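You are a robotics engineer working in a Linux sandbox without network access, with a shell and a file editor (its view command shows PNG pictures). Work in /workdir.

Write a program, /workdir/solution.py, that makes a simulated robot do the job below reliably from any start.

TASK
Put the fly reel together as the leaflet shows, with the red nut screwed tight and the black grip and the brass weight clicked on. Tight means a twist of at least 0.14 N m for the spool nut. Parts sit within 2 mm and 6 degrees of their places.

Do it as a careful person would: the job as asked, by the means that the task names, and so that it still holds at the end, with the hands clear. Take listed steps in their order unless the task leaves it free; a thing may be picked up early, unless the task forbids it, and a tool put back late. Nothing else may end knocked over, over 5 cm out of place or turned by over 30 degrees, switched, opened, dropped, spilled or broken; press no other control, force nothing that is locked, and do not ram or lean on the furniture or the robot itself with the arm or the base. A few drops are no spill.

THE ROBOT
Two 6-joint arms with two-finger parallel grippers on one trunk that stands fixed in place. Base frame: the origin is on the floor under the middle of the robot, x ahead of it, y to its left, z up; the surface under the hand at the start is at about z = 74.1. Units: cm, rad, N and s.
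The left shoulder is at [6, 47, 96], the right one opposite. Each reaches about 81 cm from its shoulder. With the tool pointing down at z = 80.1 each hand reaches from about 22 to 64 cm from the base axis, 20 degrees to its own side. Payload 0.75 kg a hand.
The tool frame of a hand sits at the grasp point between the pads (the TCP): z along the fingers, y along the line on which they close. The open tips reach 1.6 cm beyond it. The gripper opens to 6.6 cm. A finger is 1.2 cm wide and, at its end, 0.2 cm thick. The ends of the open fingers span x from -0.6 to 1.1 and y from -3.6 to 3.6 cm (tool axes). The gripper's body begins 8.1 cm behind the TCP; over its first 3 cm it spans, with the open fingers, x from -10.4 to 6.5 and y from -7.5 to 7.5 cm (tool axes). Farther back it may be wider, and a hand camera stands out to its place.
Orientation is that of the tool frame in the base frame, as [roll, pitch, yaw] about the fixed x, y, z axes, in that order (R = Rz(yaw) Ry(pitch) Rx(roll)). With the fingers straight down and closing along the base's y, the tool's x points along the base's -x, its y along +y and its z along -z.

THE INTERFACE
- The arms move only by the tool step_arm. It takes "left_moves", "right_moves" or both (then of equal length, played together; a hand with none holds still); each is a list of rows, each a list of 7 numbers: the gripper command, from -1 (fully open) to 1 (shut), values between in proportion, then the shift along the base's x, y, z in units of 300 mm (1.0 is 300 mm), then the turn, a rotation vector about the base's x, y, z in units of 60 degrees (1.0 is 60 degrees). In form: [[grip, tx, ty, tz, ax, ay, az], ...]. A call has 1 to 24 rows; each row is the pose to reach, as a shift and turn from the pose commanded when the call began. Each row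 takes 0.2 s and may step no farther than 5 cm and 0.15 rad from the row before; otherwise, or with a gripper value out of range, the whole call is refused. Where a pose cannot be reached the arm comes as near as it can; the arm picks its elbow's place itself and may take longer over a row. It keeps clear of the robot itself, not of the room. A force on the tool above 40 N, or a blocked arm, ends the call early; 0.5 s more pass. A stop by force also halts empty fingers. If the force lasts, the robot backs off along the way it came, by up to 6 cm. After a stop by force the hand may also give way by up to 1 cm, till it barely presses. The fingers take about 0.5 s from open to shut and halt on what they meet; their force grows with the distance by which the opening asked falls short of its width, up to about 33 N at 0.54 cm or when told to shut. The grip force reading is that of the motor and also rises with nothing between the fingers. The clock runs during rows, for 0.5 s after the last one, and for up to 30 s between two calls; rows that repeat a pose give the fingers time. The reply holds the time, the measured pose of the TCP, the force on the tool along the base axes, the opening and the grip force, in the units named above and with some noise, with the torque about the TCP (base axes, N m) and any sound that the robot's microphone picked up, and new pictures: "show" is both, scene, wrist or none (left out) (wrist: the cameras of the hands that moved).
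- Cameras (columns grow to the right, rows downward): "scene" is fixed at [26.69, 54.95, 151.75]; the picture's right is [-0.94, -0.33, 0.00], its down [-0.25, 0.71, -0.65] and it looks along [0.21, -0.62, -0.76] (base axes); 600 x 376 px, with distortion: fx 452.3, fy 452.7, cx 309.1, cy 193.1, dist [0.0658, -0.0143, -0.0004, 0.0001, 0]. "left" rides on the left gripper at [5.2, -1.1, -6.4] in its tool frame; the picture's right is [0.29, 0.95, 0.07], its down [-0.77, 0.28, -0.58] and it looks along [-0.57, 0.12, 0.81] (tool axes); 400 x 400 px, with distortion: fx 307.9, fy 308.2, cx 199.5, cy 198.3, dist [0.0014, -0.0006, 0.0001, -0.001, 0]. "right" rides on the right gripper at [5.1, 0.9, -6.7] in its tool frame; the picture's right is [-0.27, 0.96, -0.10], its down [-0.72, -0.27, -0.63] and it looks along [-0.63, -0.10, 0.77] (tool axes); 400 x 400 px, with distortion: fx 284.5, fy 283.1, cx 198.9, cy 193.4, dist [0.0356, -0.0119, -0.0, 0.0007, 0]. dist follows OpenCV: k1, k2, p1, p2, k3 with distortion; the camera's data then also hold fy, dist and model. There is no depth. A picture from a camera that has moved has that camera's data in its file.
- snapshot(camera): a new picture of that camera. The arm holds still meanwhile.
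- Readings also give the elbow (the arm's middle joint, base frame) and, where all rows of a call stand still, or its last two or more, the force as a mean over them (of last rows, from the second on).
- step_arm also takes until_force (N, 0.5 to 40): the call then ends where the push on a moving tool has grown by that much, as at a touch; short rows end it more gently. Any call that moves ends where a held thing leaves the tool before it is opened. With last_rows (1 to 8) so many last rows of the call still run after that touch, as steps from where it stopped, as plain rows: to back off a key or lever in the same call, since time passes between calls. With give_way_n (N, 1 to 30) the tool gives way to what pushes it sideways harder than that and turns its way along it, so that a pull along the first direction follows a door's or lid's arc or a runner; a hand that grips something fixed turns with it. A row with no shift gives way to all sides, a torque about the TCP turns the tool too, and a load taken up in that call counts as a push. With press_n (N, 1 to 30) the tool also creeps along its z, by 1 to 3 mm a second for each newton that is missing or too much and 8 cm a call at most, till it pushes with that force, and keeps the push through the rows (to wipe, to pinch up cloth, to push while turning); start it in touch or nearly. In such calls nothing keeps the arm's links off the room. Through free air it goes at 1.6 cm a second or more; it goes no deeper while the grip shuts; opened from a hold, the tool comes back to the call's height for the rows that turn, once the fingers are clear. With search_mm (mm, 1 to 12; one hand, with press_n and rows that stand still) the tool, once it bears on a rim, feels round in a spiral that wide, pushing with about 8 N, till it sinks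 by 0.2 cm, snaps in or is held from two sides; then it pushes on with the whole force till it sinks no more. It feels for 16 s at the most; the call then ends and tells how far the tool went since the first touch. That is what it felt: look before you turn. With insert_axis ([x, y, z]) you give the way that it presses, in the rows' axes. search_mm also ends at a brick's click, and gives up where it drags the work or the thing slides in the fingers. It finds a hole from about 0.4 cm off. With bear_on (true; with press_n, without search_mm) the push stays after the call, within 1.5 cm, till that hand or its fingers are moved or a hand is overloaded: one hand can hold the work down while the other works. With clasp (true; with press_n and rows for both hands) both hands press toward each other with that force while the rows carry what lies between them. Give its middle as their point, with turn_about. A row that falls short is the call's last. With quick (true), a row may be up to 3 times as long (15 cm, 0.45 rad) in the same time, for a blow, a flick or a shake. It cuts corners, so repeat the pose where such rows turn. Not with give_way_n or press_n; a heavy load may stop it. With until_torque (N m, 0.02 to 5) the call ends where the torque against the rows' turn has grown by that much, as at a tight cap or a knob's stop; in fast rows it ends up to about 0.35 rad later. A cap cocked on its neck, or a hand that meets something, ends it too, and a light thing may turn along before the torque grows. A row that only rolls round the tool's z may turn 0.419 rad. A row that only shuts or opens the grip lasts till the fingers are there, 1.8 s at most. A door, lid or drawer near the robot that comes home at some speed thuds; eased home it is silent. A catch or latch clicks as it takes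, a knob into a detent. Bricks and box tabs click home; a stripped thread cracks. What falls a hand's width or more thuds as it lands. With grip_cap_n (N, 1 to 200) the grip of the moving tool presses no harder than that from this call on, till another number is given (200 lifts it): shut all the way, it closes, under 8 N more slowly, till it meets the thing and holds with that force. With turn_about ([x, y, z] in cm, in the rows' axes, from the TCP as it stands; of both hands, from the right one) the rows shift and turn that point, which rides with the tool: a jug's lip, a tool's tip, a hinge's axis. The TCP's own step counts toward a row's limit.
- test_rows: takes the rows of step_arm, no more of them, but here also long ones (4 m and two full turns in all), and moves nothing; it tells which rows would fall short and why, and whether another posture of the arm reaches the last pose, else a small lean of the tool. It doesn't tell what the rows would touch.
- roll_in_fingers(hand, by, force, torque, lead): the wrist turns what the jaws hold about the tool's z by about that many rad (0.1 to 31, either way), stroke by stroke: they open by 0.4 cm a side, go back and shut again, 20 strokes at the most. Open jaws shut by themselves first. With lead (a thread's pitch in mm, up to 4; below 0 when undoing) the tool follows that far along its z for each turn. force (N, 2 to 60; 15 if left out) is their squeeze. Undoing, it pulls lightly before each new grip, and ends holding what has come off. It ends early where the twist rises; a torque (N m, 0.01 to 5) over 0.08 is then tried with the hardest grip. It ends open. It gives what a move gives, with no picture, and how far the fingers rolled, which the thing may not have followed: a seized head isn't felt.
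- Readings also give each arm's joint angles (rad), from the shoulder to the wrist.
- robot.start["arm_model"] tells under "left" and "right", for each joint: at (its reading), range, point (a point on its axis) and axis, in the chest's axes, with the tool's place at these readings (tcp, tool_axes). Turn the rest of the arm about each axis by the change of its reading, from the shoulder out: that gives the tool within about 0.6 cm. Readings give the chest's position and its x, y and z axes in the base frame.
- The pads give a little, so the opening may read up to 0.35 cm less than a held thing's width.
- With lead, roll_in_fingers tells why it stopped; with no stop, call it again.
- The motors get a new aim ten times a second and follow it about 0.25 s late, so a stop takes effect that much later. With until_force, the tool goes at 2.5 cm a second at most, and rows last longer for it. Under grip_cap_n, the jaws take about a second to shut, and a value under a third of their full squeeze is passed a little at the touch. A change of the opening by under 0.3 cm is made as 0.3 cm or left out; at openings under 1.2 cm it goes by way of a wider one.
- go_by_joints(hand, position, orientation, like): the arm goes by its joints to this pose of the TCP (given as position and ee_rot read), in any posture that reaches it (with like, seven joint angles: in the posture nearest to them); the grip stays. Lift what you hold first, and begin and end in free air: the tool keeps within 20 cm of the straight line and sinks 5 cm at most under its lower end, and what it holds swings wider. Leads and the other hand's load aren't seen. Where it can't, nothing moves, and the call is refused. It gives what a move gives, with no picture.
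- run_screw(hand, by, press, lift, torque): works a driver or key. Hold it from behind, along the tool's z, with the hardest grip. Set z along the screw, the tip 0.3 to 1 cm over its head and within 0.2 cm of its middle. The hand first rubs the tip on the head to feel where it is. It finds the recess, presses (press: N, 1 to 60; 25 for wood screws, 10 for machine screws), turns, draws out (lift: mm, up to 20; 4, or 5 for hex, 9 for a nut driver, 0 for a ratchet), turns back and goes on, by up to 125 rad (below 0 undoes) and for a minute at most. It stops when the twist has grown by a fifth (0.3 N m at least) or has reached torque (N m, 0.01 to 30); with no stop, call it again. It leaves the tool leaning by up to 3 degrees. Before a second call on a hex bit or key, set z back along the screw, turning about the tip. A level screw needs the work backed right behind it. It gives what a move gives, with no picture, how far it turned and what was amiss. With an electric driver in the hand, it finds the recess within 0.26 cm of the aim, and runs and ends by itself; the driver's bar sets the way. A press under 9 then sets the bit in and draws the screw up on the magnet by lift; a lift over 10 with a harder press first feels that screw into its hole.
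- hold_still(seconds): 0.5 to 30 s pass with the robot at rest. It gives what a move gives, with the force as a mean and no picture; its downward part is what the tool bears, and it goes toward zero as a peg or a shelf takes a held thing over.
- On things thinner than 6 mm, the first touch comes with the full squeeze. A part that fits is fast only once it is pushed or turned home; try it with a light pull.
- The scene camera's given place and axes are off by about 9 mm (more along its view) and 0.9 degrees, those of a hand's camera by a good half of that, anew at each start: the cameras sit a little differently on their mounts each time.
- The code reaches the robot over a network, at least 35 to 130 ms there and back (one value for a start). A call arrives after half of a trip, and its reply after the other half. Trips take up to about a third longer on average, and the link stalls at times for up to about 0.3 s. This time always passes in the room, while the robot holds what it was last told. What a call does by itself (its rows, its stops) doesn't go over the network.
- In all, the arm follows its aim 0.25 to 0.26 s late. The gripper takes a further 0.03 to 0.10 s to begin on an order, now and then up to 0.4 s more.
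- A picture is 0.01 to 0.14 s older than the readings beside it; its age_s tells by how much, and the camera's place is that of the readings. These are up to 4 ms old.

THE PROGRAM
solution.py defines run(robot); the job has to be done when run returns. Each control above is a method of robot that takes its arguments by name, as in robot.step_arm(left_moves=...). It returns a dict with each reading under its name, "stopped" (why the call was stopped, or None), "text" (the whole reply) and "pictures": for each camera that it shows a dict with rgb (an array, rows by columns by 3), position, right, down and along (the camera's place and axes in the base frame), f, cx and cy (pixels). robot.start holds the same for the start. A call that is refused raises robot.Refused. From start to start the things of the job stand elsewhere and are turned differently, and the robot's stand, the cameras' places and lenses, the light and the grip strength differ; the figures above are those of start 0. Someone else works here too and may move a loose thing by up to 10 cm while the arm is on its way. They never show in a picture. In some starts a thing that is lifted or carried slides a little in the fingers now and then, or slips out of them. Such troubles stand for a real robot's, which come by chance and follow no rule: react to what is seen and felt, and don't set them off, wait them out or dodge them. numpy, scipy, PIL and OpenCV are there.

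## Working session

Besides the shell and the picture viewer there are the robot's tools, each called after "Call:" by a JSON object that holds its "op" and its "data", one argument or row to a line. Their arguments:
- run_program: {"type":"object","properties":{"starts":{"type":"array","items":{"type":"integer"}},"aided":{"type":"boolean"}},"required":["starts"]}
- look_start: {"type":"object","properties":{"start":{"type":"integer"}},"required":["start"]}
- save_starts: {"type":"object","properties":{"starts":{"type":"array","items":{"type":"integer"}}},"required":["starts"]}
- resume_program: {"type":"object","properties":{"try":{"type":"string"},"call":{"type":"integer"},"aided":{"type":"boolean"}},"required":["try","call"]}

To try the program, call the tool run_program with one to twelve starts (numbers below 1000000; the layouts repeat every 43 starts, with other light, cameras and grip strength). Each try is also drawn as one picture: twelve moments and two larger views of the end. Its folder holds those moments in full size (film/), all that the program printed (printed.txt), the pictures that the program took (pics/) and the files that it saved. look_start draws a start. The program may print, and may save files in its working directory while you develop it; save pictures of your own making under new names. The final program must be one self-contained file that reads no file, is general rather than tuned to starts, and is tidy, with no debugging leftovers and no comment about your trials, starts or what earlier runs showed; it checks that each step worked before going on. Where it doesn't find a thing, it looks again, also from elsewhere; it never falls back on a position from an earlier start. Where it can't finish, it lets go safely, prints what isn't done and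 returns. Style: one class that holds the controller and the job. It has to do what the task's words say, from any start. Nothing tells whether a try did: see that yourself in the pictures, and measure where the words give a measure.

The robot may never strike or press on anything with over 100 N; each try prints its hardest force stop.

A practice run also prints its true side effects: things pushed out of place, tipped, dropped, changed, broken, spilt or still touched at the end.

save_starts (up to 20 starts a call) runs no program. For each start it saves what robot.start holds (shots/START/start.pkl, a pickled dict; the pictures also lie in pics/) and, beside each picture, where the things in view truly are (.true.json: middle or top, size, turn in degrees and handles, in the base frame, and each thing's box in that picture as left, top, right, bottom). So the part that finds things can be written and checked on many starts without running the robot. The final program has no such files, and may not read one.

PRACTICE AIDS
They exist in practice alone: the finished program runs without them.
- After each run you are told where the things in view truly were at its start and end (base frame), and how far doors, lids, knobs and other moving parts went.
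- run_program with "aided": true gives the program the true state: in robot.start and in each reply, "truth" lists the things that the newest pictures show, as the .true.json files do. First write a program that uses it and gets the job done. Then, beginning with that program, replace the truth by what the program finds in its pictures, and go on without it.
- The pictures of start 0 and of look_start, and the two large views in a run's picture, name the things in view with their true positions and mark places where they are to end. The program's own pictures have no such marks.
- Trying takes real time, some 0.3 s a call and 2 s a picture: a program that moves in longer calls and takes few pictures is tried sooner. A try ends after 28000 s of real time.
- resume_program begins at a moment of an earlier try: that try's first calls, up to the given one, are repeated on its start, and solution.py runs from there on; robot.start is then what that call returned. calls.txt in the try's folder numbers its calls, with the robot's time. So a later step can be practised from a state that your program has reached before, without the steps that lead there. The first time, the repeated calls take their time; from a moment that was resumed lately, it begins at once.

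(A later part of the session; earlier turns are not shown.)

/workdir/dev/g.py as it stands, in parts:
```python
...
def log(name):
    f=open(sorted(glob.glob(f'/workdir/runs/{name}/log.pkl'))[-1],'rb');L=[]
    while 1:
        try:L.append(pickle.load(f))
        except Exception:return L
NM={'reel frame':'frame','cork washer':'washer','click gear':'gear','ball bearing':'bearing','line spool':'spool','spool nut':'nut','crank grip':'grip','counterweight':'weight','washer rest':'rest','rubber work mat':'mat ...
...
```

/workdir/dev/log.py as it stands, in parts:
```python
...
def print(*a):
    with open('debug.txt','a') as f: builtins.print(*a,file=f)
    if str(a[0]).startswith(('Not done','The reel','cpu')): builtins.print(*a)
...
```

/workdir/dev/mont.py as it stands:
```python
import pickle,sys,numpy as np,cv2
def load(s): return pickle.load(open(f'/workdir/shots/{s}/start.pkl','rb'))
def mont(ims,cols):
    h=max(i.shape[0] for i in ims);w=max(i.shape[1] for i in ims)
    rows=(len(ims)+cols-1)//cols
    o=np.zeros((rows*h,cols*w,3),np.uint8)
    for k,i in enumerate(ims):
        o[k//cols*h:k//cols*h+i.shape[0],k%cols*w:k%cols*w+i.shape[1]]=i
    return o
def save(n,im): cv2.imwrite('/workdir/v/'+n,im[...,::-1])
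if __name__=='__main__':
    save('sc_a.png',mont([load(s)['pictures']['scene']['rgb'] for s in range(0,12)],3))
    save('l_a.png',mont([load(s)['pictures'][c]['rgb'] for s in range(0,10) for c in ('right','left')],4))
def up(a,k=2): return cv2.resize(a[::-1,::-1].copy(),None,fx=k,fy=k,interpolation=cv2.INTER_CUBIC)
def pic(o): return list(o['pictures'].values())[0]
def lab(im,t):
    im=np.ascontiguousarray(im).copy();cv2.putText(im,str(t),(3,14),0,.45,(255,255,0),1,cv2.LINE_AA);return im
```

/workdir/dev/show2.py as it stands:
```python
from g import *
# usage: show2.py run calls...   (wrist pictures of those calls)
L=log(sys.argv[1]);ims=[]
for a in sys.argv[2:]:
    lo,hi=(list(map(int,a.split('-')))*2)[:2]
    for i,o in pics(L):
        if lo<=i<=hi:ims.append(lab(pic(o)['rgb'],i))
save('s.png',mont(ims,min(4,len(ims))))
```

```bash
cd /workdir; cat > dev/sb.sh <<'E'
# setbacks of runs: sh dev/sb.sh 025 [context]
for d in /workdir/runs/$1*; do echo "== $(basename $d)"; grep -v " lower " $d/debug.txt | grep -B${2:-0} "Setback\|While\|REFUSED" | cut -c1-170; done
E
sh dev/sb.sh 025 2
```

```text
== 025_start10
182 inspect bearing 0.77 0.77 [-0.05  0.    0.03] [ 1.41  0.02 -0.  ] | TRUE bearing [0.19 0.11 0.04] tilt 2/2
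182 track frame 0.31 [0.77] [0.4  0.51 0.26] | TRUE frame [ 0.63  0.49 -1.65] tilt 0/0 dyaw 1
Setback: the frame is not where it was.
--
237 press 31.00 [-0.14  0.02  3.55] [-0.1 -6.2 29.1]
   # 238 ['stopped in row 2 (left hand): the force on the tool passed its limit at 40 N (the readings are from after the stop); the commanded pose is now the measured one
Setback: the left arm stopped (stopped in row 2 (left hand): the force on the tool passed its limit at 40 N (the readings are from after the stop); the commanded pose is 
--
259 press 27.00 [0.03 0.01 3.47] [ 0.4 -3.1 26.8]
   # 260 ['stopped in row 2 (left hand): the force on the tool passed its limit at 40 N (the readings are from after the stop); the commanded pose is now the measured one
Setback: the left arm stopped (stopped in row 2 (left hand): the force on the tool passed its limit at 40 N (the readings are from after the stop); the commanded pose is 
--
282 press 31.00 [ 0.01 -0.02  3.47] [ 0.5 -3.9 29.1]
   # 283 ['stopped in row 2 (left hand): the force on the tool passed its limit at 40 N (the readings are from after the stop); the commanded pose is now the measured one
Setback: the left arm stopped (stopped in row 2 (left hand): the force on the tool passed its limit at 40 N (the readings are from after the stop); the commanded pose is 
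--
311 press 31.00 [-0.05  0.28 -0.18] [ 4.2 -8.  37.6]
   # 312 ['stopped in row 2 (left hand): the force on the tool passed its limit at 44 N (the readings are from after the stop); the commanded pose is now the measured one
Setback: the left arm stopped (stopped in row 2 (left hand): the force on the tool passed its limit at 44 N (the readings are from after the stop); the commanded pose is 
--
542 pick [ 0.63 -0.58  1.61]
543 grasp grip 0.00 18.80
Setback: the fingers missed the grip.
== 025_start14
240 track frame 0.69 [0.43 0.45] [ 0.07  0.01 -0.14] | TRUE frame [ 0.14  0.39 -0.48] tilt 1/0 dyaw 1
240 gauge spool 0.76 [-0.05 -0.04  0.37] [-0.12 -0.03] 0.00 | TRUE spool [ 0.05  0.44 -0.05] tilt 0/0 dyaw 0
Setback: the spool is not home.
== 025_start17
142 press 19.00 [-0.09  0.39 -0.3 ] [-9.7 10.6 25.7]
147 track frame 0.26 [0.89 0.98] [-0.32 -0.97 -0.05] | TRUE frame [ 0.04  0.4  -0.02] tilt 0/0 dyaw 0
Setback: the frame is not where it was.
--
495 grasp grip 1.64 30.20
497 inspect grip 0.73 0.73 [ 0.   -0.07  0.01] [0.03 1.94 0.02] | TRUE grip [ 0.19 -0.09  0.03] tilt 90/89
Setback: no hand can bring the grip to its place.
--
597 grasp grip 1.64 29.90
599 inspect grip 0.59 0.73 [-0.13 -0.04  0.02] [ 0.02  1.39 -0.31] | TRUE grip [ 0.25 -0.08 -0.01] tilt 90/90
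Setback: no hand can bring the grip to its place.
--
693 grasp grip 1.64 30.10
695 inspect grip 0.68 0.67 [ 0.02  0.06 -0.04] [ 0.03 -1.83 -0.11] | TRUE grip [ 0.18 -0.17  0.06] tilt 90/89
Setback: no hand can bring the grip to its place.
--
792 grasp grip 1.64 29.80
794 inspect grip 0.72 0.72 [-0.02  0.01 -0.03] [ 0.01 -0.51  0.55] | TRUE grip [ 0.21 -0.19  0.06] tilt 91/90
Setback: no hand can bring the grip to its place.
--
873 inspect grip 0.48 0.49 [ 0.02 -0.01 -0.  ] [-0.56  0.15  0.08] | TRUE grip [ 0.46 -0.22 -0.34] tilt 0/5
873 track spool 0.77 [0.53] [-0.01 -0.01 -0.  ] | TRUE spool [ 0.14 -0.2   0.25] tilt 1/1 dyaw -0
Setback: the grip does not go onto its peg.
--
924 track spool 0.79 [0.87 0.82] [ 0.04 -0.   -0.05] | TRUE spool [ 0.1  -0.21  0.19] tilt 1/1 dyaw -1
924 gauge grip 0.23 [-0.21 -0.05 -0.35] [-0.93 -0.55] 0.00 | TRUE grip [ -2.89 -11.21   3.52] tilt 1/0
Setback: the grip is not home.
== 025_start22
251 plan nut 0.32 left [41.72  7.95 75.23] [ 0.  0. -1.] [32.05 -1.62 80.98] [ 0.  0. -1.]
253 track nut 0.25 [1.] [-1.11  0.19  0.  ] | TRUE nut [ 2.5   0.06 -0.33] tilt 0/0
Setback: the nut is not where it was.
== 025_start28
246 track nut 0.60 [1.] [-0.09  0.05  0.  ] | TRUE nut [ 0.4   0.03 -0.18] tilt 1/0
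247 track nut 0.30 [1. 1.] [-0. -0.  0.] | TRUE nut [-4.9   4.43 -0.18] tilt 1/0
Setback: the nut is not where it was.
== 025_start7
451 move grip 9.54 left [30.2   3.04 75.32] [ 0.65 -0.08 -0.75] [32.1   3.89 76.02] [-0.42 -0.56 -0.72]
   # 452 ["left hand out of reach, approached as far as the arm can: row 16 (row 16: the arm would meet the robot's body; short by 0.6 cm and 0.105 rad)"]
Setback: the left arm stopped (it fell short).
--
476 track spool 0.87 [0.86 0.83] [-0.05 -0.02 -0.11] | TRUE spool [-0.07 -0.13 -0.09] tilt 0/0 dyaw -0
476 gauge grip 0.19 [-0.02  0.1  -0.32] [ 1.55 -1.89] 0.00 | TRUE grip [  5.67 -11.95   3.92] tilt 2/85
Setback: the grip is not home.
```

```bash
cd /workdir && for d in runs/025*; do echo $d; grep -B1 "twist 0.04" $d/debug.txt | sed 's/\]//g' | awk '{if($1=="--")print "";else printf "%s(%s) ",$NF,$(NF-3-($(NF-3)=="["))}'; echo; grep "true_up \[" $d/debug.txt | cut -c1-140; done
```

```text
runs/025_start10
0.39(12.) 0.49(12.8) 0.41(14.5) 0.48(14.) 0.4(15.8) 0.38(16.4) 0.36(11.7) 
661 true_up [ 1.7  -1.28 -0.08] [ 1.1  -0.83 34.73] | TRUE frame [ 0.1   0.25 -0.1 ] tilt 0/0 dyaw 0
671 true_up [ 0.43 -0.32 -0.12] [ 1.1  -2.35 10.44] | TRUE frame [ 0.04  0.23 -0.17] tilt 2/0 dyaw 1
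681 true_up [ 0.04 -0.14 -0.1 ] [ 1.3  -1.22  2.12] | TRUE frame [ 0.08  0.21 -0.14] tilt 1/0 dyaw 1
691 true_up [-0.02 -0.19 -0.16] [ 1.72 -2.86  3.23] | TRUE frame [ 0.08  0.18 -0.16] tilt 2/0 dyaw 1
runs/025_start14
0.15(10.2) 0.12(9.) 0.11(9.8) 0.15(8.9) 0.11(11.5) 0.13(11.6) 0.13(11.2) 
0.21(12.2) 0.24(11.2) 0.23(10.5) 0.25(12.) 0.22(13.7) 0.13(18.5) 0.19(13.6) 
550 true_up [ 0.16 -0.05 -0.02] [0.39 0.27 2.25] | TRUE frame [ 0.1   0.51 -0.28] tilt 0/0 dyaw 1
560 true_up [ 0.17 -0.08 -0.04] [0.72 0.16 2.58] | TRUE frame [ 0.04  0.47 -0.22] tilt 0/0 dyaw 0
570 true_up [ 0.15 -0.06 -0.04] [ 0.55 -0.08  2.49] | TRUE frame [ 0.05  0.44 -0.22] tilt 1/0 dyaw 0
580 true_up [ 0.06 -0.06 -0.04] [0.68 0.27 0.65] | TRUE frame [ 0.06  0.44 -0.21] tilt 1/0 dyaw 0
runs/025_start17
0.21(8.4) 0.1(7.2) 0.04(8.6) 0.16(8.3) 0.23(10.7) 0.22(11.5) 0.2(12.) 
0.18(13.9) 0.17(13.7) 0.19(12.6) 0.2(11.6) 0.21(17.6) 0.25(9.7) 0.26(13.3) 
runs/025_start22
0.31(11.1) 0.36(8.8) 0.2(12.3) 0.36(10.5) 0.3(11.4) 0.18(14.) 0.27(11.) 
563 true_up [ 0.3  -0.06 -0.04] [0.64 0.11 4.61] | TRUE frame [-0.14  0.18 -0.19] tilt 0/0 dyaw -0
573 true_up [ 0.2  -0.01 -0.  ] [0.06 0.23 2.89] | TRUE frame [-0.12  0.15 -0.17] tilt 0/0 dyaw -0
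583 true_up [ 0.14 -0.02 -0.01] [ 0.21 -0.43  2.68] | TRUE frame [-0.09  0.23 -0.35] tilt 1/0 dyaw -0
593 true_up [ 0.12 -0.01 -0.  ] [0.05 0.06 1.82] | TRUE frame [-0.11  0.19 -0.18] tilt 0/0 dyaw -0
runs/025_start28
0.21(13.1) 0.19(11.9) 0.18(11.) 0.21(11.6) 0.19(13.1) 0.22(13.5) 0.2(11.8) 0.3(7.4) 0.1(13.4) 0.12(14.1) 0.23(9.8) 0.15(14.) -0.02(10.2) 0.08(14.9) 
537 true_up [ 0.21  0.   -0.  ] [0.04 0.45 2.89] | TRUE frame [ 0.61 -0.03 -0.17] tilt 1/0 dyaw 4
547 true_up [ 0.07 -0.03 -0.03] [0.44 0.17 0.85] | TRUE frame [ 0.56 -0.12 -0.27] tilt 1/0 dyaw 2
runs/025_start7
0.33(9.9) 0.3(11.6) 0.29(11.1) 0.29(11.1) 0.44(12.3) 0.32(16.9) 0.45(12.3) 
599 true_up [ 0.02 -0.11 -0.09] [1.47 0.18 0.18] | TRUE frame [-0.01 -0.2  -0.06] tilt 1/0 dyaw 0
609 true_up [ 0.01 -0.09 -0.07] [ 1.13  0.11 -0.04] | TRUE frame [ 0.01 -0.18 -0.08] tilt 0/0 dyaw 0
```

```bash
cd /workdir && awk '$1>=172 && $1<=330 || /Setback/' runs/025_start10/debug.txt | cut -c1-150 | grep -v "lower\|Setback: the left" | awk '!/press/ || $3>=23 || $1<215' | head -70; cd dev; python show2.py 025_start10 181-183 214-218 240-248
```

```text
182 inspect bearing 0.77 0.77 [-0.05  0.    0.03] [ 1.41  0.02 -0.  ] | TRUE bearing [0.19 0.11 0.04] tilt 2/2
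182 track frame 0.31 [0.77] [0.4  0.51 0.26] | TRUE frame [ 0.63  0.49 -1.65] tilt 0/0 dyaw 1
Setback: the frame is not where it was.
185 inspect bearing 0.81 0.81 [ 0.02  0.   -0.01] [-1.36 -0.03  0.  ] | TRUE bearing [ 0.15  0.21 -0.05] tilt 3/4
199 track frame 0.07 [0.93 0.85] [-2.17  0.5  -0.23] | TRUE frame [-6.27 -8.88 -0.34] tilt 0/0 dyaw -139
220 track frame 0.80 [0.93 0.94] [-1.35  0.03 -0.03] | TRUE frame [-0.08  0.18 -0.14] tilt 0/0 dyaw 0
222 track frame 0.80 [0.96 0.94] [-0.    0.02 -0.  ] | TRUE frame [-0.09  0.2  -0.14] tilt 0/0 dyaw 0
222 gauge bearing 0.77 [-0.02  0.04  4.04] [5.56 5.22] 0.00 | TRUE bearing [-0.01  0.27 -0.1 ] tilt 8/11
225 track frame 0.82 [0.76] [ 0.14 -0.04  0.02] | TRUE frame [ 0.05  0.17 -0.13] tilt 0/0 dyaw 0
235 press 23.00 [-0.1  -0.06  3.76] [  4.3 -10.6  21.4]
236 press 27.00 [-0.14  0.02  3.56] [ 1.3 -6.9 25.2]
237 press 31.00 [-0.14  0.02  3.55] [-0.1 -6.2 29.1]
243 track frame 0.79 [0.95 0.97] [0.02 0.09 0.01] | TRUE frame [ 0.07  0.25 -0.11] tilt 0/0 dyaw 0
245 track frame 0.81 [1.   0.97] [0.   0.01 0.03] | TRUE frame [ 0.07  0.26 -0.08] tilt 0/0 dyaw 0
245 gauge bearing 0.88 [-0.07 -0.01  3.59] [-1.54  2.23] 0.00 | TRUE bearing [ 0.14  0.25 -0.09] tilt 3/2
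247 track frame 0.80 [0.79] [-0.   -0.03 -0.02] | TRUE frame [ 0.07  0.23 -0.11] tilt 0/0 dyaw 0
258 press 23.00 [0.03 0.   3.5 ] [  5.4 -10.2  25.2]
259 press 27.00 [0.03 0.01 3.47] [ 0.4 -3.1 26.8]
265 track frame 0.79 [0.98 0.93] [-0.02  0.04 -0.06] | TRUE frame [ 0.05  0.27 -0.17] tilt 0/0 dyaw 0
267 track frame 0.78 [0.97 0.99] [ 0.02 -0.03  0.03] | TRUE frame [ 0.07  0.25 -0.14] tilt 0/0 dyaw 0
267 gauge bearing 0.87 [-0.07 -0.04  3.59] [-0.16 -0.33] 0.00 | TRUE bearing [ 0.14  0.22 -0.05] tilt 0/1
269 track frame 0.80 [0.79] [-0.   -0.02  0.05] | TRUE frame [ 0.07  0.22 -0.09] tilt 0/0 dyaw 0
280 press 23.00 [ 0.02 -0.03  3.48] [-0.3 -2.7 23.4]
281 press 27.00 [ 0.02 -0.03  3.48] [  6.4 -11.9  28.1]
282 press 31.00 [ 0.01 -0.02  3.47] [ 0.5 -3.9 29.1]
288 track frame 0.78 [0.94 0.96] [-0.01  0.09 -0.04] | TRUE frame [ 0.06  0.21 -0.13] tilt 0/0 dyaw 1
290 track frame 0.78 [1.   0.99] [ 0.01 -0.    0.03] | TRUE frame [ 0.07  0.21 -0.1 ] tilt 0/0 dyaw 0
290 gauge bearing 0.86 [-0.03 -0.01  3.56] [-1.2   0.66] 0.00 | TRUE bearing [ 0.13  0.15 -0.05] tilt 1/1
292 track frame 0.81 [0.73] [-0.03 -0.02  0.  ] | TRUE frame [ 0.03  0.19 -0.1 ] tilt 0/0 dyaw 0
303 press 23.00 [0.03 0.05 3.24] [  6.2 -10.8  21.2]
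304 press 27.00 [-0.01  0.07  3.07] [  6.8 -13.9  23. ]
305 press 31.00 [-0.07  0.26  2.76] [  7.1 -13.6  26.1]
306 press 31.00 [-0.05  0.24  2.23] [  3.7 -10.   25. ]
307 press 31.00 [-0.08  0.26  1.63] [ 1.3 -5.7 24.4]
308 press 31.00 [-0.07  0.25  0.88] [ 3.4 -8.3 24.1]
309 press 31.00 [-0.07  0.29  0.07] [ 3.3 -8.1 23.9]
310 press 31.00 [-0.06  0.28 -0.17] [  6.1 -12.   37. ]
311 press 31.00 [-0.05  0.28 -0.18] [ 4.2 -8.  37.6]
319 track frame 0.75 [0.99 0.96] [ 0.    0.14 -0.  ] | TRUE frame [ 0.14  0.23 -0.1 ] tilt 0/0 dyaw 1
321 track frame 0.77 [0.91 1.  ] [-0.02  0.01 -0.02] | TRUE frame [ 0.12  0.24 -0.13] tilt 0/0 dyaw 1
321 gauge bearing 0.75 [ 0.01 -0.07 -0.04] [1.92 1.07] 0.00 | TRUE bearing [ 0.05  0.16 -0.06] tilt 2/0
323 track frame 0.80 [0.65] [-0.   -0.02  0.01] | TRUE frame [ 0.12  0.22 -0.11] tilt 0/0 dyaw 0
Setback: the fingers missed the grip.
```

View /workdir/v/s.png

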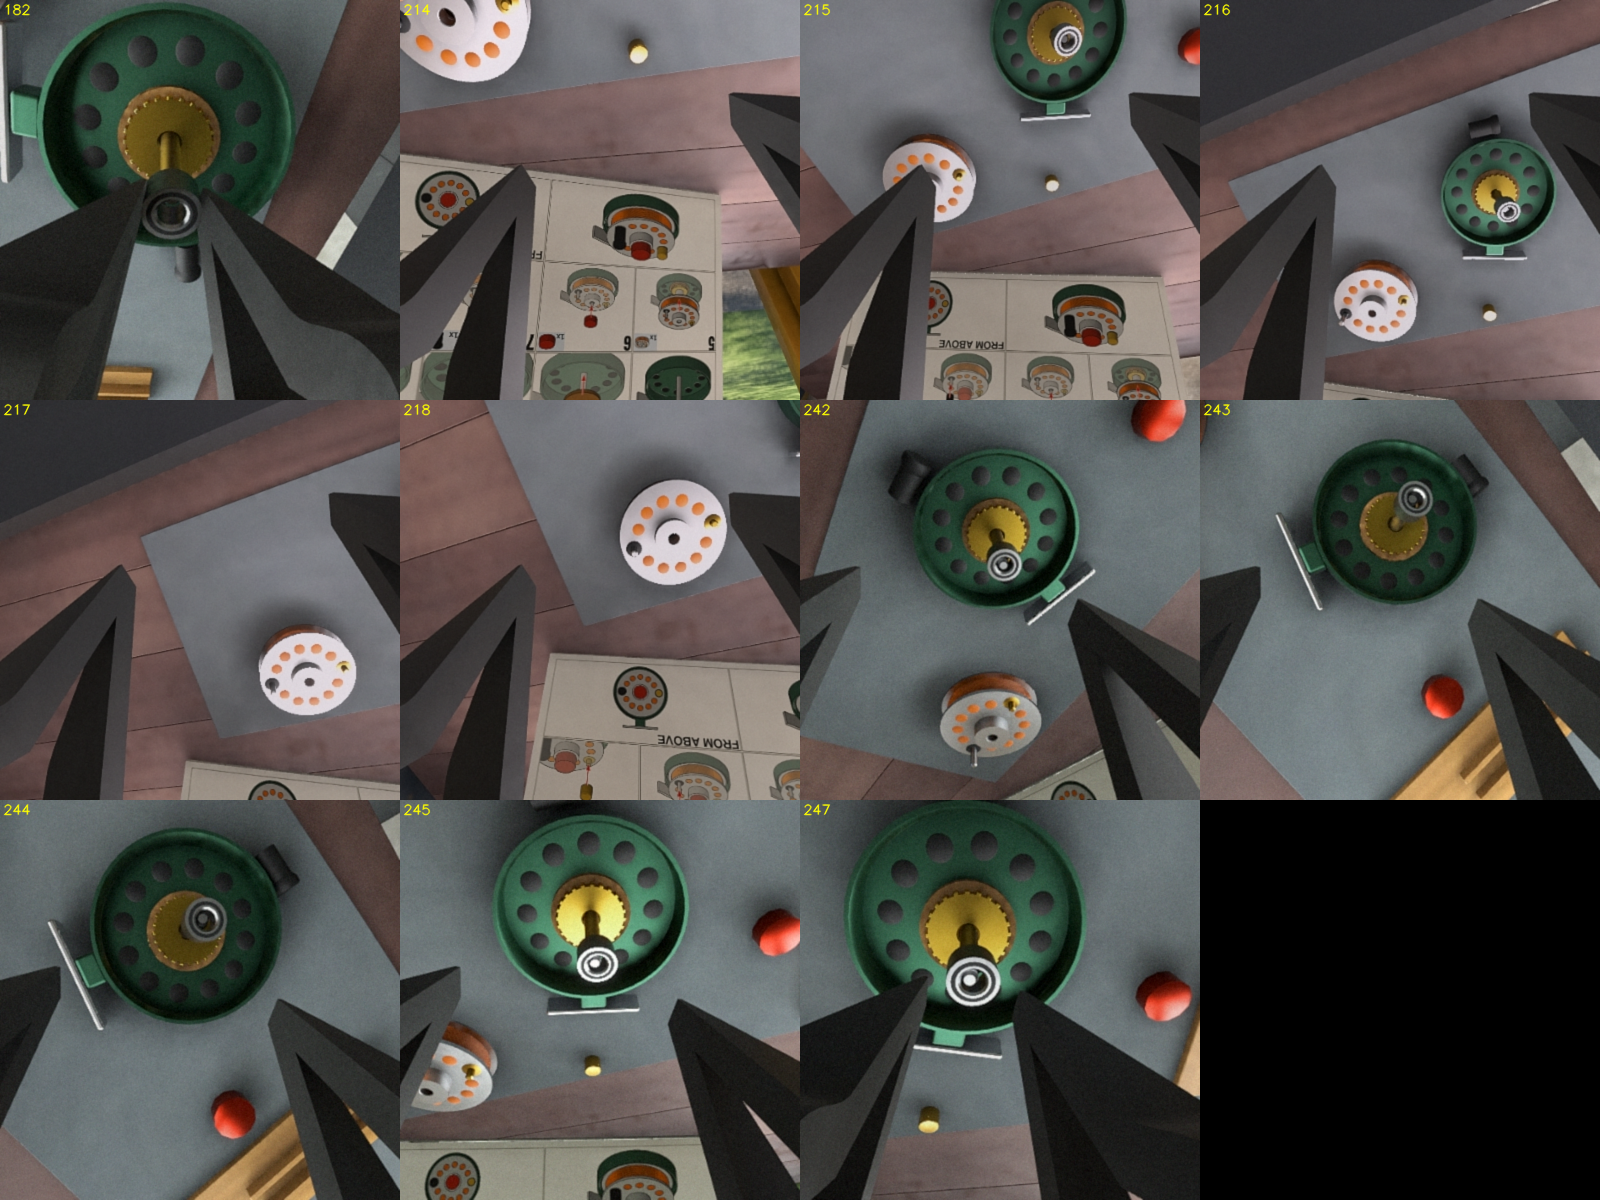

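```bash
cd /workdir && awk '$1<=182' runs/025_start10/debug.txt | cut -c1-150 | grep -v "lower\|Setback\|\[\[\|^[0-9]* | TRUE\|track [wg]" | tail -n +18; cd dev; python - <<'E'
from g import *
L=log('025_start10')
for i in range(181,200):
    o=L[i][2];T={NM.get(t['name']):t for t in o.get('truth') or []}
    print(i,L[i][3][-5:-2],o['left_position'],o['left_contact_force'],o['left_grip_width'],[(k,T[k]['centre'],T[k]['tilt']) for k in('frame','bearing') if k in T])
E
```

```text
50 frame left 0 0.75 1.00 0.37 [-0.03 -0.02  0.02]
51 frame left 0 0.75 1.00 0.36 [-0.    0.04 -0.01]
51 leaflet 204 266
51 mat 0.43
51 rest 0.58
51 survey 12.13 18 | TRUE frame [ 0.16  0.19 -0.15] tilt 0/0 dyaw -0
51 station 38.89 2.31
51 move frame 2.57 right [ 30.81 -23.85  79.66] [ 0. -0. -1.] [29.11 -6.4  79.63] [ 0. -0. -1.]
53 track frame 0.78 [0.67] [ 0.02  0.01 -0.  ] | TRUE frame [ 0.18  0.19 -0.14] tilt 0/0 dyaw -0
54 track frame 0.80 [0.67 0.63] [-0.   -0.02  0.01] | TRUE frame [ 0.18  0.17 -0.13] tilt 0/0 dyaw -0
55 track frame 0.81 [0.63 0.51] [-0.01 -0.02 -0.  ] | TRUE frame [ 0.17  0.16 -0.13] tilt 0/0 dyaw -0
55 pick [ 0.05 -0.01  0.06]
56 grasp frame 0.70 24.60
58 inspect frame 0.79 0.79 [0.01 0.03 0.  ] [-0.16 -0.18  0.  ] | TRUE frame [ 0.06  0.17 -0.14] tilt 0/0 dyaw 0
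69 track frame 0.80 [0.96 0.97] [-0.01 -0.01  0.03] | TRUE frame [ 0.09  0.2  -0.11] tilt 0/0 dyaw -0
69 ===== washer t 220.40 cpu 55.27
72 locate washer 0.76 | TRUE washer [ 0.02  0.2  -0.08] tilt 0/0
72 plan washer 3.66 left [29.83 20.8  77.47] [ 0.  0. -1.] [28.97 -5.88 76.84] [-0.  0. -1.]
75 pick [-0.04 -0.04 -0.1 ]
76 grasp washer 4.39 24.70
78 inspect washer 0.83 0.83 [ 0.03 -0.02  0.  ] [-0.33  0.07 -0.  ] | TRUE washer [ 0.12  0.25 -0.08] tilt 0/0
78 track frame 0.77 [0.56] [ 0.06  0.03 -0.02] | TRUE frame [ 0.15  0.23 -0.14] tilt 0/0 dyaw 0
79 inspect washer 0.82 0.77 [ 0. -0. -0.] [-0.02 -0.01  0.  ] | TRUE washer [ 0.1   0.21 -0.09] tilt 0/0
79 track frame 0.81 [0.52] [ 0.01  0.01 -0.  ] | TRUE frame [ 0.15  0.24 -0.14] tilt 0/0 dyaw 0
104 track frame 0.77 [0.92 0.98] [ 0.05  0.23 -0.03] | TRUE frame [ 0.1   0.17 -0.18] tilt 0/0 dyaw 0
104 gauge washer 0.86 [-0.03 -0.   -0.04] [0.81 0.32] 0.00 | TRUE washer [ 0.14  0.24 -0.22] tilt 1/0
104 ===== gear t 274.70 cpu 58.17
106 locate gear 0.62 | TRUE gear [-0.02  0.19  0.08] tilt 0/0
106 plan gear 2.69 left [36.3  20.59 77.61] [ 0.  0. -1.] [29.07 -5.62 77.21] [-0.  0. -1.]
110 pick [ 0.06 -0.04 -0.02]
111 grasp gear 3.58 25.20
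113 inspect gear 0.68 0.72 [ 0.07 -0.   -0.02] [ 1.01 -0.    0.01] | TRUE gear [0.21 0.16 0.07] tilt 1/0
113 track frame 0.80 [0.61] [0.   0.02 0.04] | TRUE frame [ 0.1   0.18 -0.14] tilt 0/0 dyaw 0
114 inspect gear 0.68 0.70 [ 0.01 -0.   -0.02] [0.87 0.01 0.02] | TRUE gear [0.2  0.14 0.14] tilt 1/1
114 track frame 0.81 [0.57] [0.   0.02 0.  ] | TRUE frame [ 0.11  0.2  -0.14] tilt 0/0 dyaw 0
137 track frame 0.77 [0.92 1.  ] [-0.09 -0.02  0.01] | TRUE frame [ 0.11  0.19 -0.13] tilt 0/0 dyaw 0
137 gauge gear 0.65 [ 0.02  0.09 -0.  ] [1.74 2.59] 0.00 | TRUE gear [ 0.15  0.22 -0.08] tilt 3/0
137 ===== bearing t 321.80 cpu 60.91
139 locate bearing -0.20 | TRUE bearing [  4.36 -29.    -0.21] tilt 0/0
158 leaflet 201 239
158 mat 0.48
158 rest 0.60
161 locate bearing 0.61 | TRUE bearing [0.19 0.23 0.21] tilt 0/0
161 plan bearing 0.94 left [41.49 29.31 76.76] [ 0.  0. -1.] [29.26 -5.38 78.22] [ 0.  0. -1.]
162 track bearing 0.69 [1.] [-0.05 -0.14 -0.  ] | TRUE bearing [0.14 0.1  0.21] tilt 0/0
163 track bearing 0.66 [1. 1.] [ 0.02 -0.04 -0.  ] | TRUE bearing [0.16 0.05 0.21] tilt 0/0
164 track bearing 0.67 [1. 1.] [ 0.01 -0.02 -0.  ] | TRUE bearing [0.17 0.04 0.21] tilt 0/0
164 pick [ 0.01  0.07 -0.01]
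165 grasp bearing 1.68 24.60
167 inspect bearing 0.65 0.66 [ 0.01 -0.03  0.11] [-1.25 -0.05  0.02] | TRUE bearing [0.17 0.09 0.09] tilt 1/0
167 track frame 0.77 [0.8] [0.03 0.   0.01] | TRUE frame [ 0.14  0.19 -0.11] tilt 0/0 dyaw 0
168 inspect bearing 0.75 0.75 [-0.05  0.    0.05] [ 0.54  0.01 -0.01] | TRUE bearing [0.12 0.15 0.07] tilt 1/1
168 track frame 0.81 [0.74] [-0.02 -0.01  0.01] | TRUE frame [ 0.13  0.18 -0.11] tilt 0/0 dyaw 0
182 inspect bearing 0.77 0.77 [-0.05  0.    0.03] [ 1.41  0.02 -0.  ] | TRUE bearing [0.19 0.11 0.04] tilt 2/2
182 track frame 0.31 [0.77] [0.4  0.51 0.26] | TRUE frame [ 0.63  0.49 -1.65] tilt 0/0 dyaw 1
   # 238 ['stopped in row 2 (left hand): the force on the tool passed its limit at 40 N (the readings are from after the stop); the commanded pose is 
   # 260 ['stopped in row 2 (left hand): the force on the tool passed its limit at 40 N (the readings are from after the stop); the commanded pose is 
   # 283 ['stopped in row 2 (left hand): the force on the tool passed its limit at 40 N (the readings are from after the stop); the commanded pose is 
   # 312 ['stopped in row 2 (left hand): the force on the tool passed its limit at 44 N (the readings are from after the stop); the commanded pose is 
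   # 591 ['heard: snap']
   # 653 ['heard: snap']
181 ['fit', 'put_on', 'thread'] [29.0, -5.67, 82.61] [7.7, -18.6, 7.3] 1.68 [('frame', [29.8, -5.8, 77.5], 0), ('bearing', [29.1, -5.8, 80.7], 1)]
182 ['put_on', 'thread', 'line'] [29.02, -5.57, 84.44] [-0.1, 0.0, -9.1] 1.68 [('frame', [29.8, -5.7, 79.3], 0), ('bearing', [29.1, -5.7, 82.5], 2)]
183 ['run', 'run', 'attempt'] [29.0, -5.58, 84.58] [2.9, -6.4, -1.5] 1.68 [('frame', [29.8, -5.8, 79.4], 0), ('bearing', [29.1, -5.7, 82.7], 2)]
184 ['let_go', 'put_aside', 'line'] [28.95, -5.57, 84.89] [7.6, -18.6, -4.8] 1.68 [('frame', [29.8, -5.8, 79.7], 0), ('bearing', [29.1, -5.8, 83.0], 2)]
185 ['put_aside', 'set_down', 'travel'] [31.69, 2.68, 83.25] [4.9, -16.8, 10.8] 1.68 [('frame', [32.1, 2.3, 78.2], 9), ('bearing', [31.8, 2.4, 81.5], 4)]
186 ['put_aside', 'set_down', 'line'] [32.48, 3.12, 79.46] [2.2, -0.9, 17.9] 1.22 [('frame', [33.2, 2.6, 78.1], 7), ('bearing', [32.7, 3.0, 81.1], 12)]
187 ['set_down', 'lower', 'line'] [31.82, 4.09, 78.37] [4.3, -5.4, -5.0] 0.72 [('frame', [32.7, 3.7, 77.6], 1), ('bearing', [32.0, 4.0, 80.6], 11)]
188 ['set_down', 'lower', 'line'] [31.75, 4.14, 78.58] [-1.6, 1.3, -9.2] 0.72 [('frame', [32.6, 3.8, 77.8], 1), ('bearing', [31.9, 4.0, 80.8], 11)]
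189 ['set_down', 'lower', 'line'] [31.85, 3.89, 78.59] [5.6, -6.8, -7.0] 0.72 [('frame', [32.7, 3.5, 77.8], 1), ('bearing', [32.0, 3.8, 80.8], 11)]
190 ['set_down', 'lower', 'line'] [31.79, 3.93, 78.36] [9.2, -12.4, -5.8] 0.72 [('frame', [32.6, 3.6, 77.6], 1), ('bearing', [31.9, 3.8, 80.6], 11)]
191 ['set_down', 'lower', 'line'] [31.76, 3.97, 78.32] [-5.9, 9.2, 3.1] 0.72 [('frame', [32.6, 3.6, 77.5], 1), ('bearing', [31.9, 3.9, 80.5], 11)]
192 ['set_down', 'lower', 'line'] [31.86, 3.76, 78.29] [-9.7, 14.3, 5.3] 0.72 [('frame', [32.7, 3.4, 77.5], 0), ('bearing', [32.0, 3.7, 80.5], 11)]
193 ['set_down', 'lower', 'line'] [31.85, 3.72, 78.25] [4.2, -8.8, 9.0] 0.72 [('frame', [32.6, 3.4, 77.5], 0), ('bearing', [32.0, 3.7, 80.5], 11)]
194 ['set_down', 'release', 'line'] [31.85, 3.71, 78.26] [2.1, -3.4, -0.5] 0.72 [('frame', [32.7, 3.4, 77.5], 0), ('bearing', [32.0, 3.7, 80.5], 11)]
195 ['put_aside', 'set_down', 'release'] [31.88, 3.69, 78.25] [2.4, -4.2, 0.0] 2.93 [('frame', [32.7, 3.4, 77.5], 0), ('bearing', [32.0, 3.6, 80.5], 11)]
196 ['set_down', 'withdraw', 'line'] [31.88, 3.65, 84.42] [0.0, 0.7, -7.9] 2.93 [('frame', [32.7, 3.4, 77.5], 0), ('bearing', [32.0, 3.6, 80.5], 11)]
197 ['run', 'run', 'attempt'] [31.88, 3.65, 84.43] [-0.2, 1.2, -6.4] 2.93 [('frame', [32.7, 3.4, 77.5], 0), ('bearing', [32.0, 3.6, 80.5], 11)]
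198 ['look_at', 'look_from', 'travel'] [30.73, -2.94, 89.72] [5.9, -8.5, -3.4] 6.6 [('frame', [32.7, 3.4, 77.5], 0), ('bearing', [32.0, 3.6, 80.5], 11)]
199 ['look_at', 'look_from', 'travel'] [25.18, -7.74, 88.97] [-6.9, 23.7, -2.9] 6.6 [('frame', [32.7, 3.4, 77.5], 0), ('bearing', [32.0, 3.6, 80.5], 11)]
```

```bash
cd /workdir && awk '$1>=124 && $1<=147' runs/025_start17/debug.txt | cut -c1-130; grep "move grip\|plan grip" runs/025_start17/debug.txt | cut -c1-140| grep -v "plan grip inf" | sed -n '1,7p;20,30p';  awk '$1>=838 && $1<=875 || $1>905' runs/025_start17/debug.txt | cut -c1-150
```

```text
124 grasp bearing 1.67 30.40
126 inspect bearing 0.70 0.75 [ 0.11  0.   -0.01] [-5.87  0.03  0.29] | TRUE bearing [ 0.06 -0.18 -0.  ] tilt 6/0
126 track frame 0.82 [0.66] [-0.   -0.   -0.03] | TRUE frame [ 0.13 -0.21 -0.  ] tilt 0/0 dyaw -1
127 inspect bearing 0.69 0.76 [ 0.02 -0.   -0.01] [-1.    0.01  0.11] | TRUE bearing [ 0.16 -0.14  0.05] tilt 1/6
127 track frame 0.84 [0.61] [ 0.03 -0.03  0.03] | TRUE frame [ 0.16 -0.23  0.03] tilt 0/0 dyaw -0
129 lower 0.76 [0.04 0.06 0.16] [ 0.1 -0.9  3. ]
130 lower 0.51 [ 0.07  0.04 -0.07] [-3.2  4.1  3.3]
131 lower 0.25 [0.01 0.07 0.06] [-6.2  8.3  2.9]
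132 lower 0.00 [ 0.    0.09 -0.05] [-8.1 13.5  1.7]
133 press 7.00 [ 0.05 -0.02  3.54] [  8.4 -11.5  11.6]
134 press 7.00 [ 0.05 -0.03  3.51] [ 3.9 -5.8 12.5]
135 press 11.00 [ 0.05 -0.03  3.51] [-6.8  6.  13.4]
136 press 15.00 [ 0.07 -0.03  3.44] [-1.2 -3.9 15.9]
137 press 19.00 [ 0.08 -0.01  3.03] [  2.9 -10.9  17. ]
138 press 19.00 [0.04 0.04 2.6 ] [-0.5 -6.  16.3]
139 press 19.00 [-0.07  0.38  1.41] [  3.2 -10.2  12.9]
140 press 19.00 [-0.15  0.45  0.08] [-2.7 -0.3 12.5]
141 press 19.00 [-0.15  0.42 -0.19] [-9.4 10.4 24.5]
142 press 19.00 [-0.09  0.39 -0.3 ] [-9.7 10.6 25.7]
147 track frame 0.26 [0.89 0.98] [-0.32 -0.97 -0.05] | TRUE frame [ 0.04  0.4  -0.02] tilt 0/0 dyaw 0
413 move grip 7.54 left [21.41  0.96 75.88] [-0.11 -0.   -0.99] [29.6   9.4  75.84] [-0.22 -0.01 -0.98]
433 move grip 6.57 left [29.65  9.48 76.03] [ 0.06  0.01 -1.  ] [29.86  9.54 75.81] [ 0.  0. -1.]
451 move grip 6.56 left [29.62  9.57 76.02] [ 0.05  0.01 -1.  ] [29.87  9.49 75.81] [ 0.  0. -1.]
471 move grip 6.57 left [29.89  9.57 76.04] [ 0.07  0.01 -1.  ] [29.86  9.51 75.81] [ 0.  0. -1.]
489 move grip 6.60 left [29.64  9.26 76.  ] [ 0.08 -0.   -1.  ] [29.87  9.37 75.81] [ 0. -0. -1.]
515 move grip 6.63 left [29.66  9.41 75.99] [ 0.09  0.   -1.  ] [29.87  9.4  75.81] [ 0.  0. -1.]
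533 move grip 6.74 left [29.78  9.22 76.01] [ 0.08  0.   -1.  ] [29.87  9.38 75.81] [ 0.  0. -1.]
788 move grip 6.87 left [29.79  9.28 76.01] [ 0.08 -0.   -1.  ] [33.64 11.03 75.8 ] [ 0. -0. -1.]
812 move grip 4.08 left [33.89 11.16 75.81] [-0.66  0.03 -0.75] [35.53 12.23 76.36] [ 0.62  0.32 -0.72]
832 plan grip 0.14 left [36.67 12.64 77.07] [ 0.01 -0.01 -1.  ] [32.04  0.96 81.48] [ 0. -0. -1.]
Setback: the frame is not where it was.
Setback: no hand can bring the grip to its place.
Setback: no hand can bring the grip to its place.
Setback: no hand can bring the grip to its place.
Setback: no hand can bring the grip to its place.
838 inspect grip 0.56 0.64 [-0.23 -0.01  0.48] [-5.27  0.23  0.29] | TRUE grip [ 0.43 -0.2  -0.52] tilt 6/2
838 track spool 0.76 [0.56] [-0.02  0.    0.01] | TRUE spool [ 0.11 -0.23  0.24] tilt 0/0 dyaw -0
839 inspect grip 0.70 0.70 [ 0.01 -0.01 -0.03] [ 0.43  0.16 -0.04] | TRUE grip [ 0.48 -0.19 -0.4 ] tilt 1/6
839 track spool 0.80 [0.5] [ 0.01  0.06 -0.  ] | TRUE spool [ 0.13 -0.18  0.24] tilt 0/0 dyaw -0
841 lower 1.37 [-0.06  0.09 -0.24] [-5.9 11.2  1.5]
842 lower 1.10 [-0.03 -0.1  -0.01] [ 4.4 -9.3  0. ]
843 lower 0.82 [-0.05  0.08 -0.13] [-6.4 11.9  2.5]
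844 lower 0.55 [-0.04 -0.07  0.11] [-8.4 13.   4.9]
845 lower 0.27 [-0.05 -0.21  0.33] [-2.  -0.1  6. ]
847 lower 0.29 [-0.09 -0.16  0.29] [-1.1  0.2  6.5]
849 lower 0.40 [-0.13 -0.23  0.18] [  5.5 -14.6   7. ]
850 lower 0.20 [-0.14 -0.21  0.39] [-6.2  7.7  5.8]
852 lower 0.30 [-0.15 -0.2   0.3 ] [-5.2  7.   6. ]
854 inspect grip 0.70 0.70 [ 0.   -0.01 -0.02] [ 0.31  0.18 -0.03] | TRUE grip [ 0.48 -0.23 -0.4 ] tilt 1/6
854 track spool 0.79 [0.55] [ 0.09 -0.04 -0.01] | TRUE spool [ 0.12 -0.22  0.23] tilt 1/0 dyaw 0
855 inspect grip 0.69 0.67 [ 0.   -0.01 -0.01] [ 0.21  0.23 -0.02] | TRUE grip [ 0.46 -0.22 -0.41] tilt 1/6
855 track spool 0.78 [0.49] [-0.   -0.    0.01] | TRUE spool [ 0.12 -0.22  0.24] tilt 1/0 dyaw 0
857 lower 1.41 [ 0.02 -0.06  0.03] [-2.4  3.7  2.7]
858 lower 1.13 [ 0.08 -0.06 -0.06] [-2.7  5.3  2.9]
859 lower 0.85 [ 0.07 -0.01  0.16] [ 3.1 -5.3  3.7]
860 lower 0.56 [-0.03 -0.1   0.17] [ 1.5 -3.1  5.7]
861 lower 0.28 [-0.05 -0.09  0.42] [-5.8 10.9  6.5]
863 lower 0.48 [-0.07 -0.03  0.24] [-3.   5.4  5.1]
864 lower 0.24 [-0.07 -0.2   0.44] [ 1.8 -6.7 12.1]
866 lower 0.46 [-0.07 -0.18  0.23] [-6.4  8.   5.7]
867 lower 0.23 [-0.06 -0.2   0.46] [-3.2  1.4  7.7]
869 lower 0.46 [-0.05 -0.16  0.24] [-8.4 13.4  4.2]
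870 lower 0.23 [-0.02 -0.19  0.48] [ 3.4 -7.7  8.9]
872 inspect grip 0.48 0.48 [ 0.12  0.   -0.04] [-2.49  0.1   0.27] | TRUE grip [ 0.5  -0.14 -0.35] tilt 2/4
872 track spool 0.76 [0.57] [0.04 0.03 0.01] | TRUE spool [ 0.15 -0.19  0.25] tilt 1/1 dyaw -0
873 inspect grip 0.48 0.49 [ 0.02 -0.01 -0.  ] [-0.56  0.15  0.08] | TRUE grip [ 0.46 -0.22 -0.34] tilt 0/5
873 track spool 0.77 [0.53] [-0.01 -0.01 -0.  ] | TRUE spool [ 0.14 -0.2   0.25] tilt 1/1 dyaw -0
875 lower 1.46 [ 0.   -0.02  0.01] [ 0.6 -0.2  3.6]
Setback: the grip does not go onto its peg.
907 track spool 0.79 [0.94 0.92] [ 0.04 -0.04 -0.05] | TRUE spool [ 0.08 -0.24  0.19] tilt 1/1 dyaw -1
909 track spool 0.73 [0.84 0.84] [0.02 0.04 0.02] | TRUE spool [ 0.09 -0.2   0.21] tilt 1/1 dyaw -1
909 gauge grip 0.39 [ 0.16 -0.16  0.51] [-1.16  0.43] 0.00 | TRUE grip [ -3.31 -11.22   4.39] tilt 1/0
911 track spool 0.78 [0.51] [-0.03 -0.    0.03] | TRUE spool [ 0.06 -0.21  0.24] tilt 1/1 dyaw -1
914 lower 0.91 [ 0.04 -0.09  0.11] [ 1.7 -2.1  3.7]
915 lower 0.68 [-0.11  0.18 -0.19] [-8.9 15.4  1. ]
916 lower 0.46 [-0.03 -0.01  0.02] [-8.4 13.4  0.7]
917 lower 0.23 [-0.01 -0.03 -0.03] [-4.5  7.7  2.7]
918 lower 0.00 [-0.02 -0.02  0.17] [-5.1  6.6  3. ]
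919 press 7.00 [-0.11  0.23 -1.06] [-1.9  0.9  3.8]
924 track spool 0.79 [0.87 0.82] [ 0.04 -0.   -0.05] | TRUE spool [ 0.1  -0.21  0.19] tilt 1/1 dyaw -1
924 gauge grip 0.23 [-0.21 -0.05 -0.35] [-0.93 -0.55] 0.00 | TRUE grip [ -2.89 -11.21   3.52] tilt 1/0
Setback: the grip is not home.
Not done: grip, weight
cpu 154 calls 928
```

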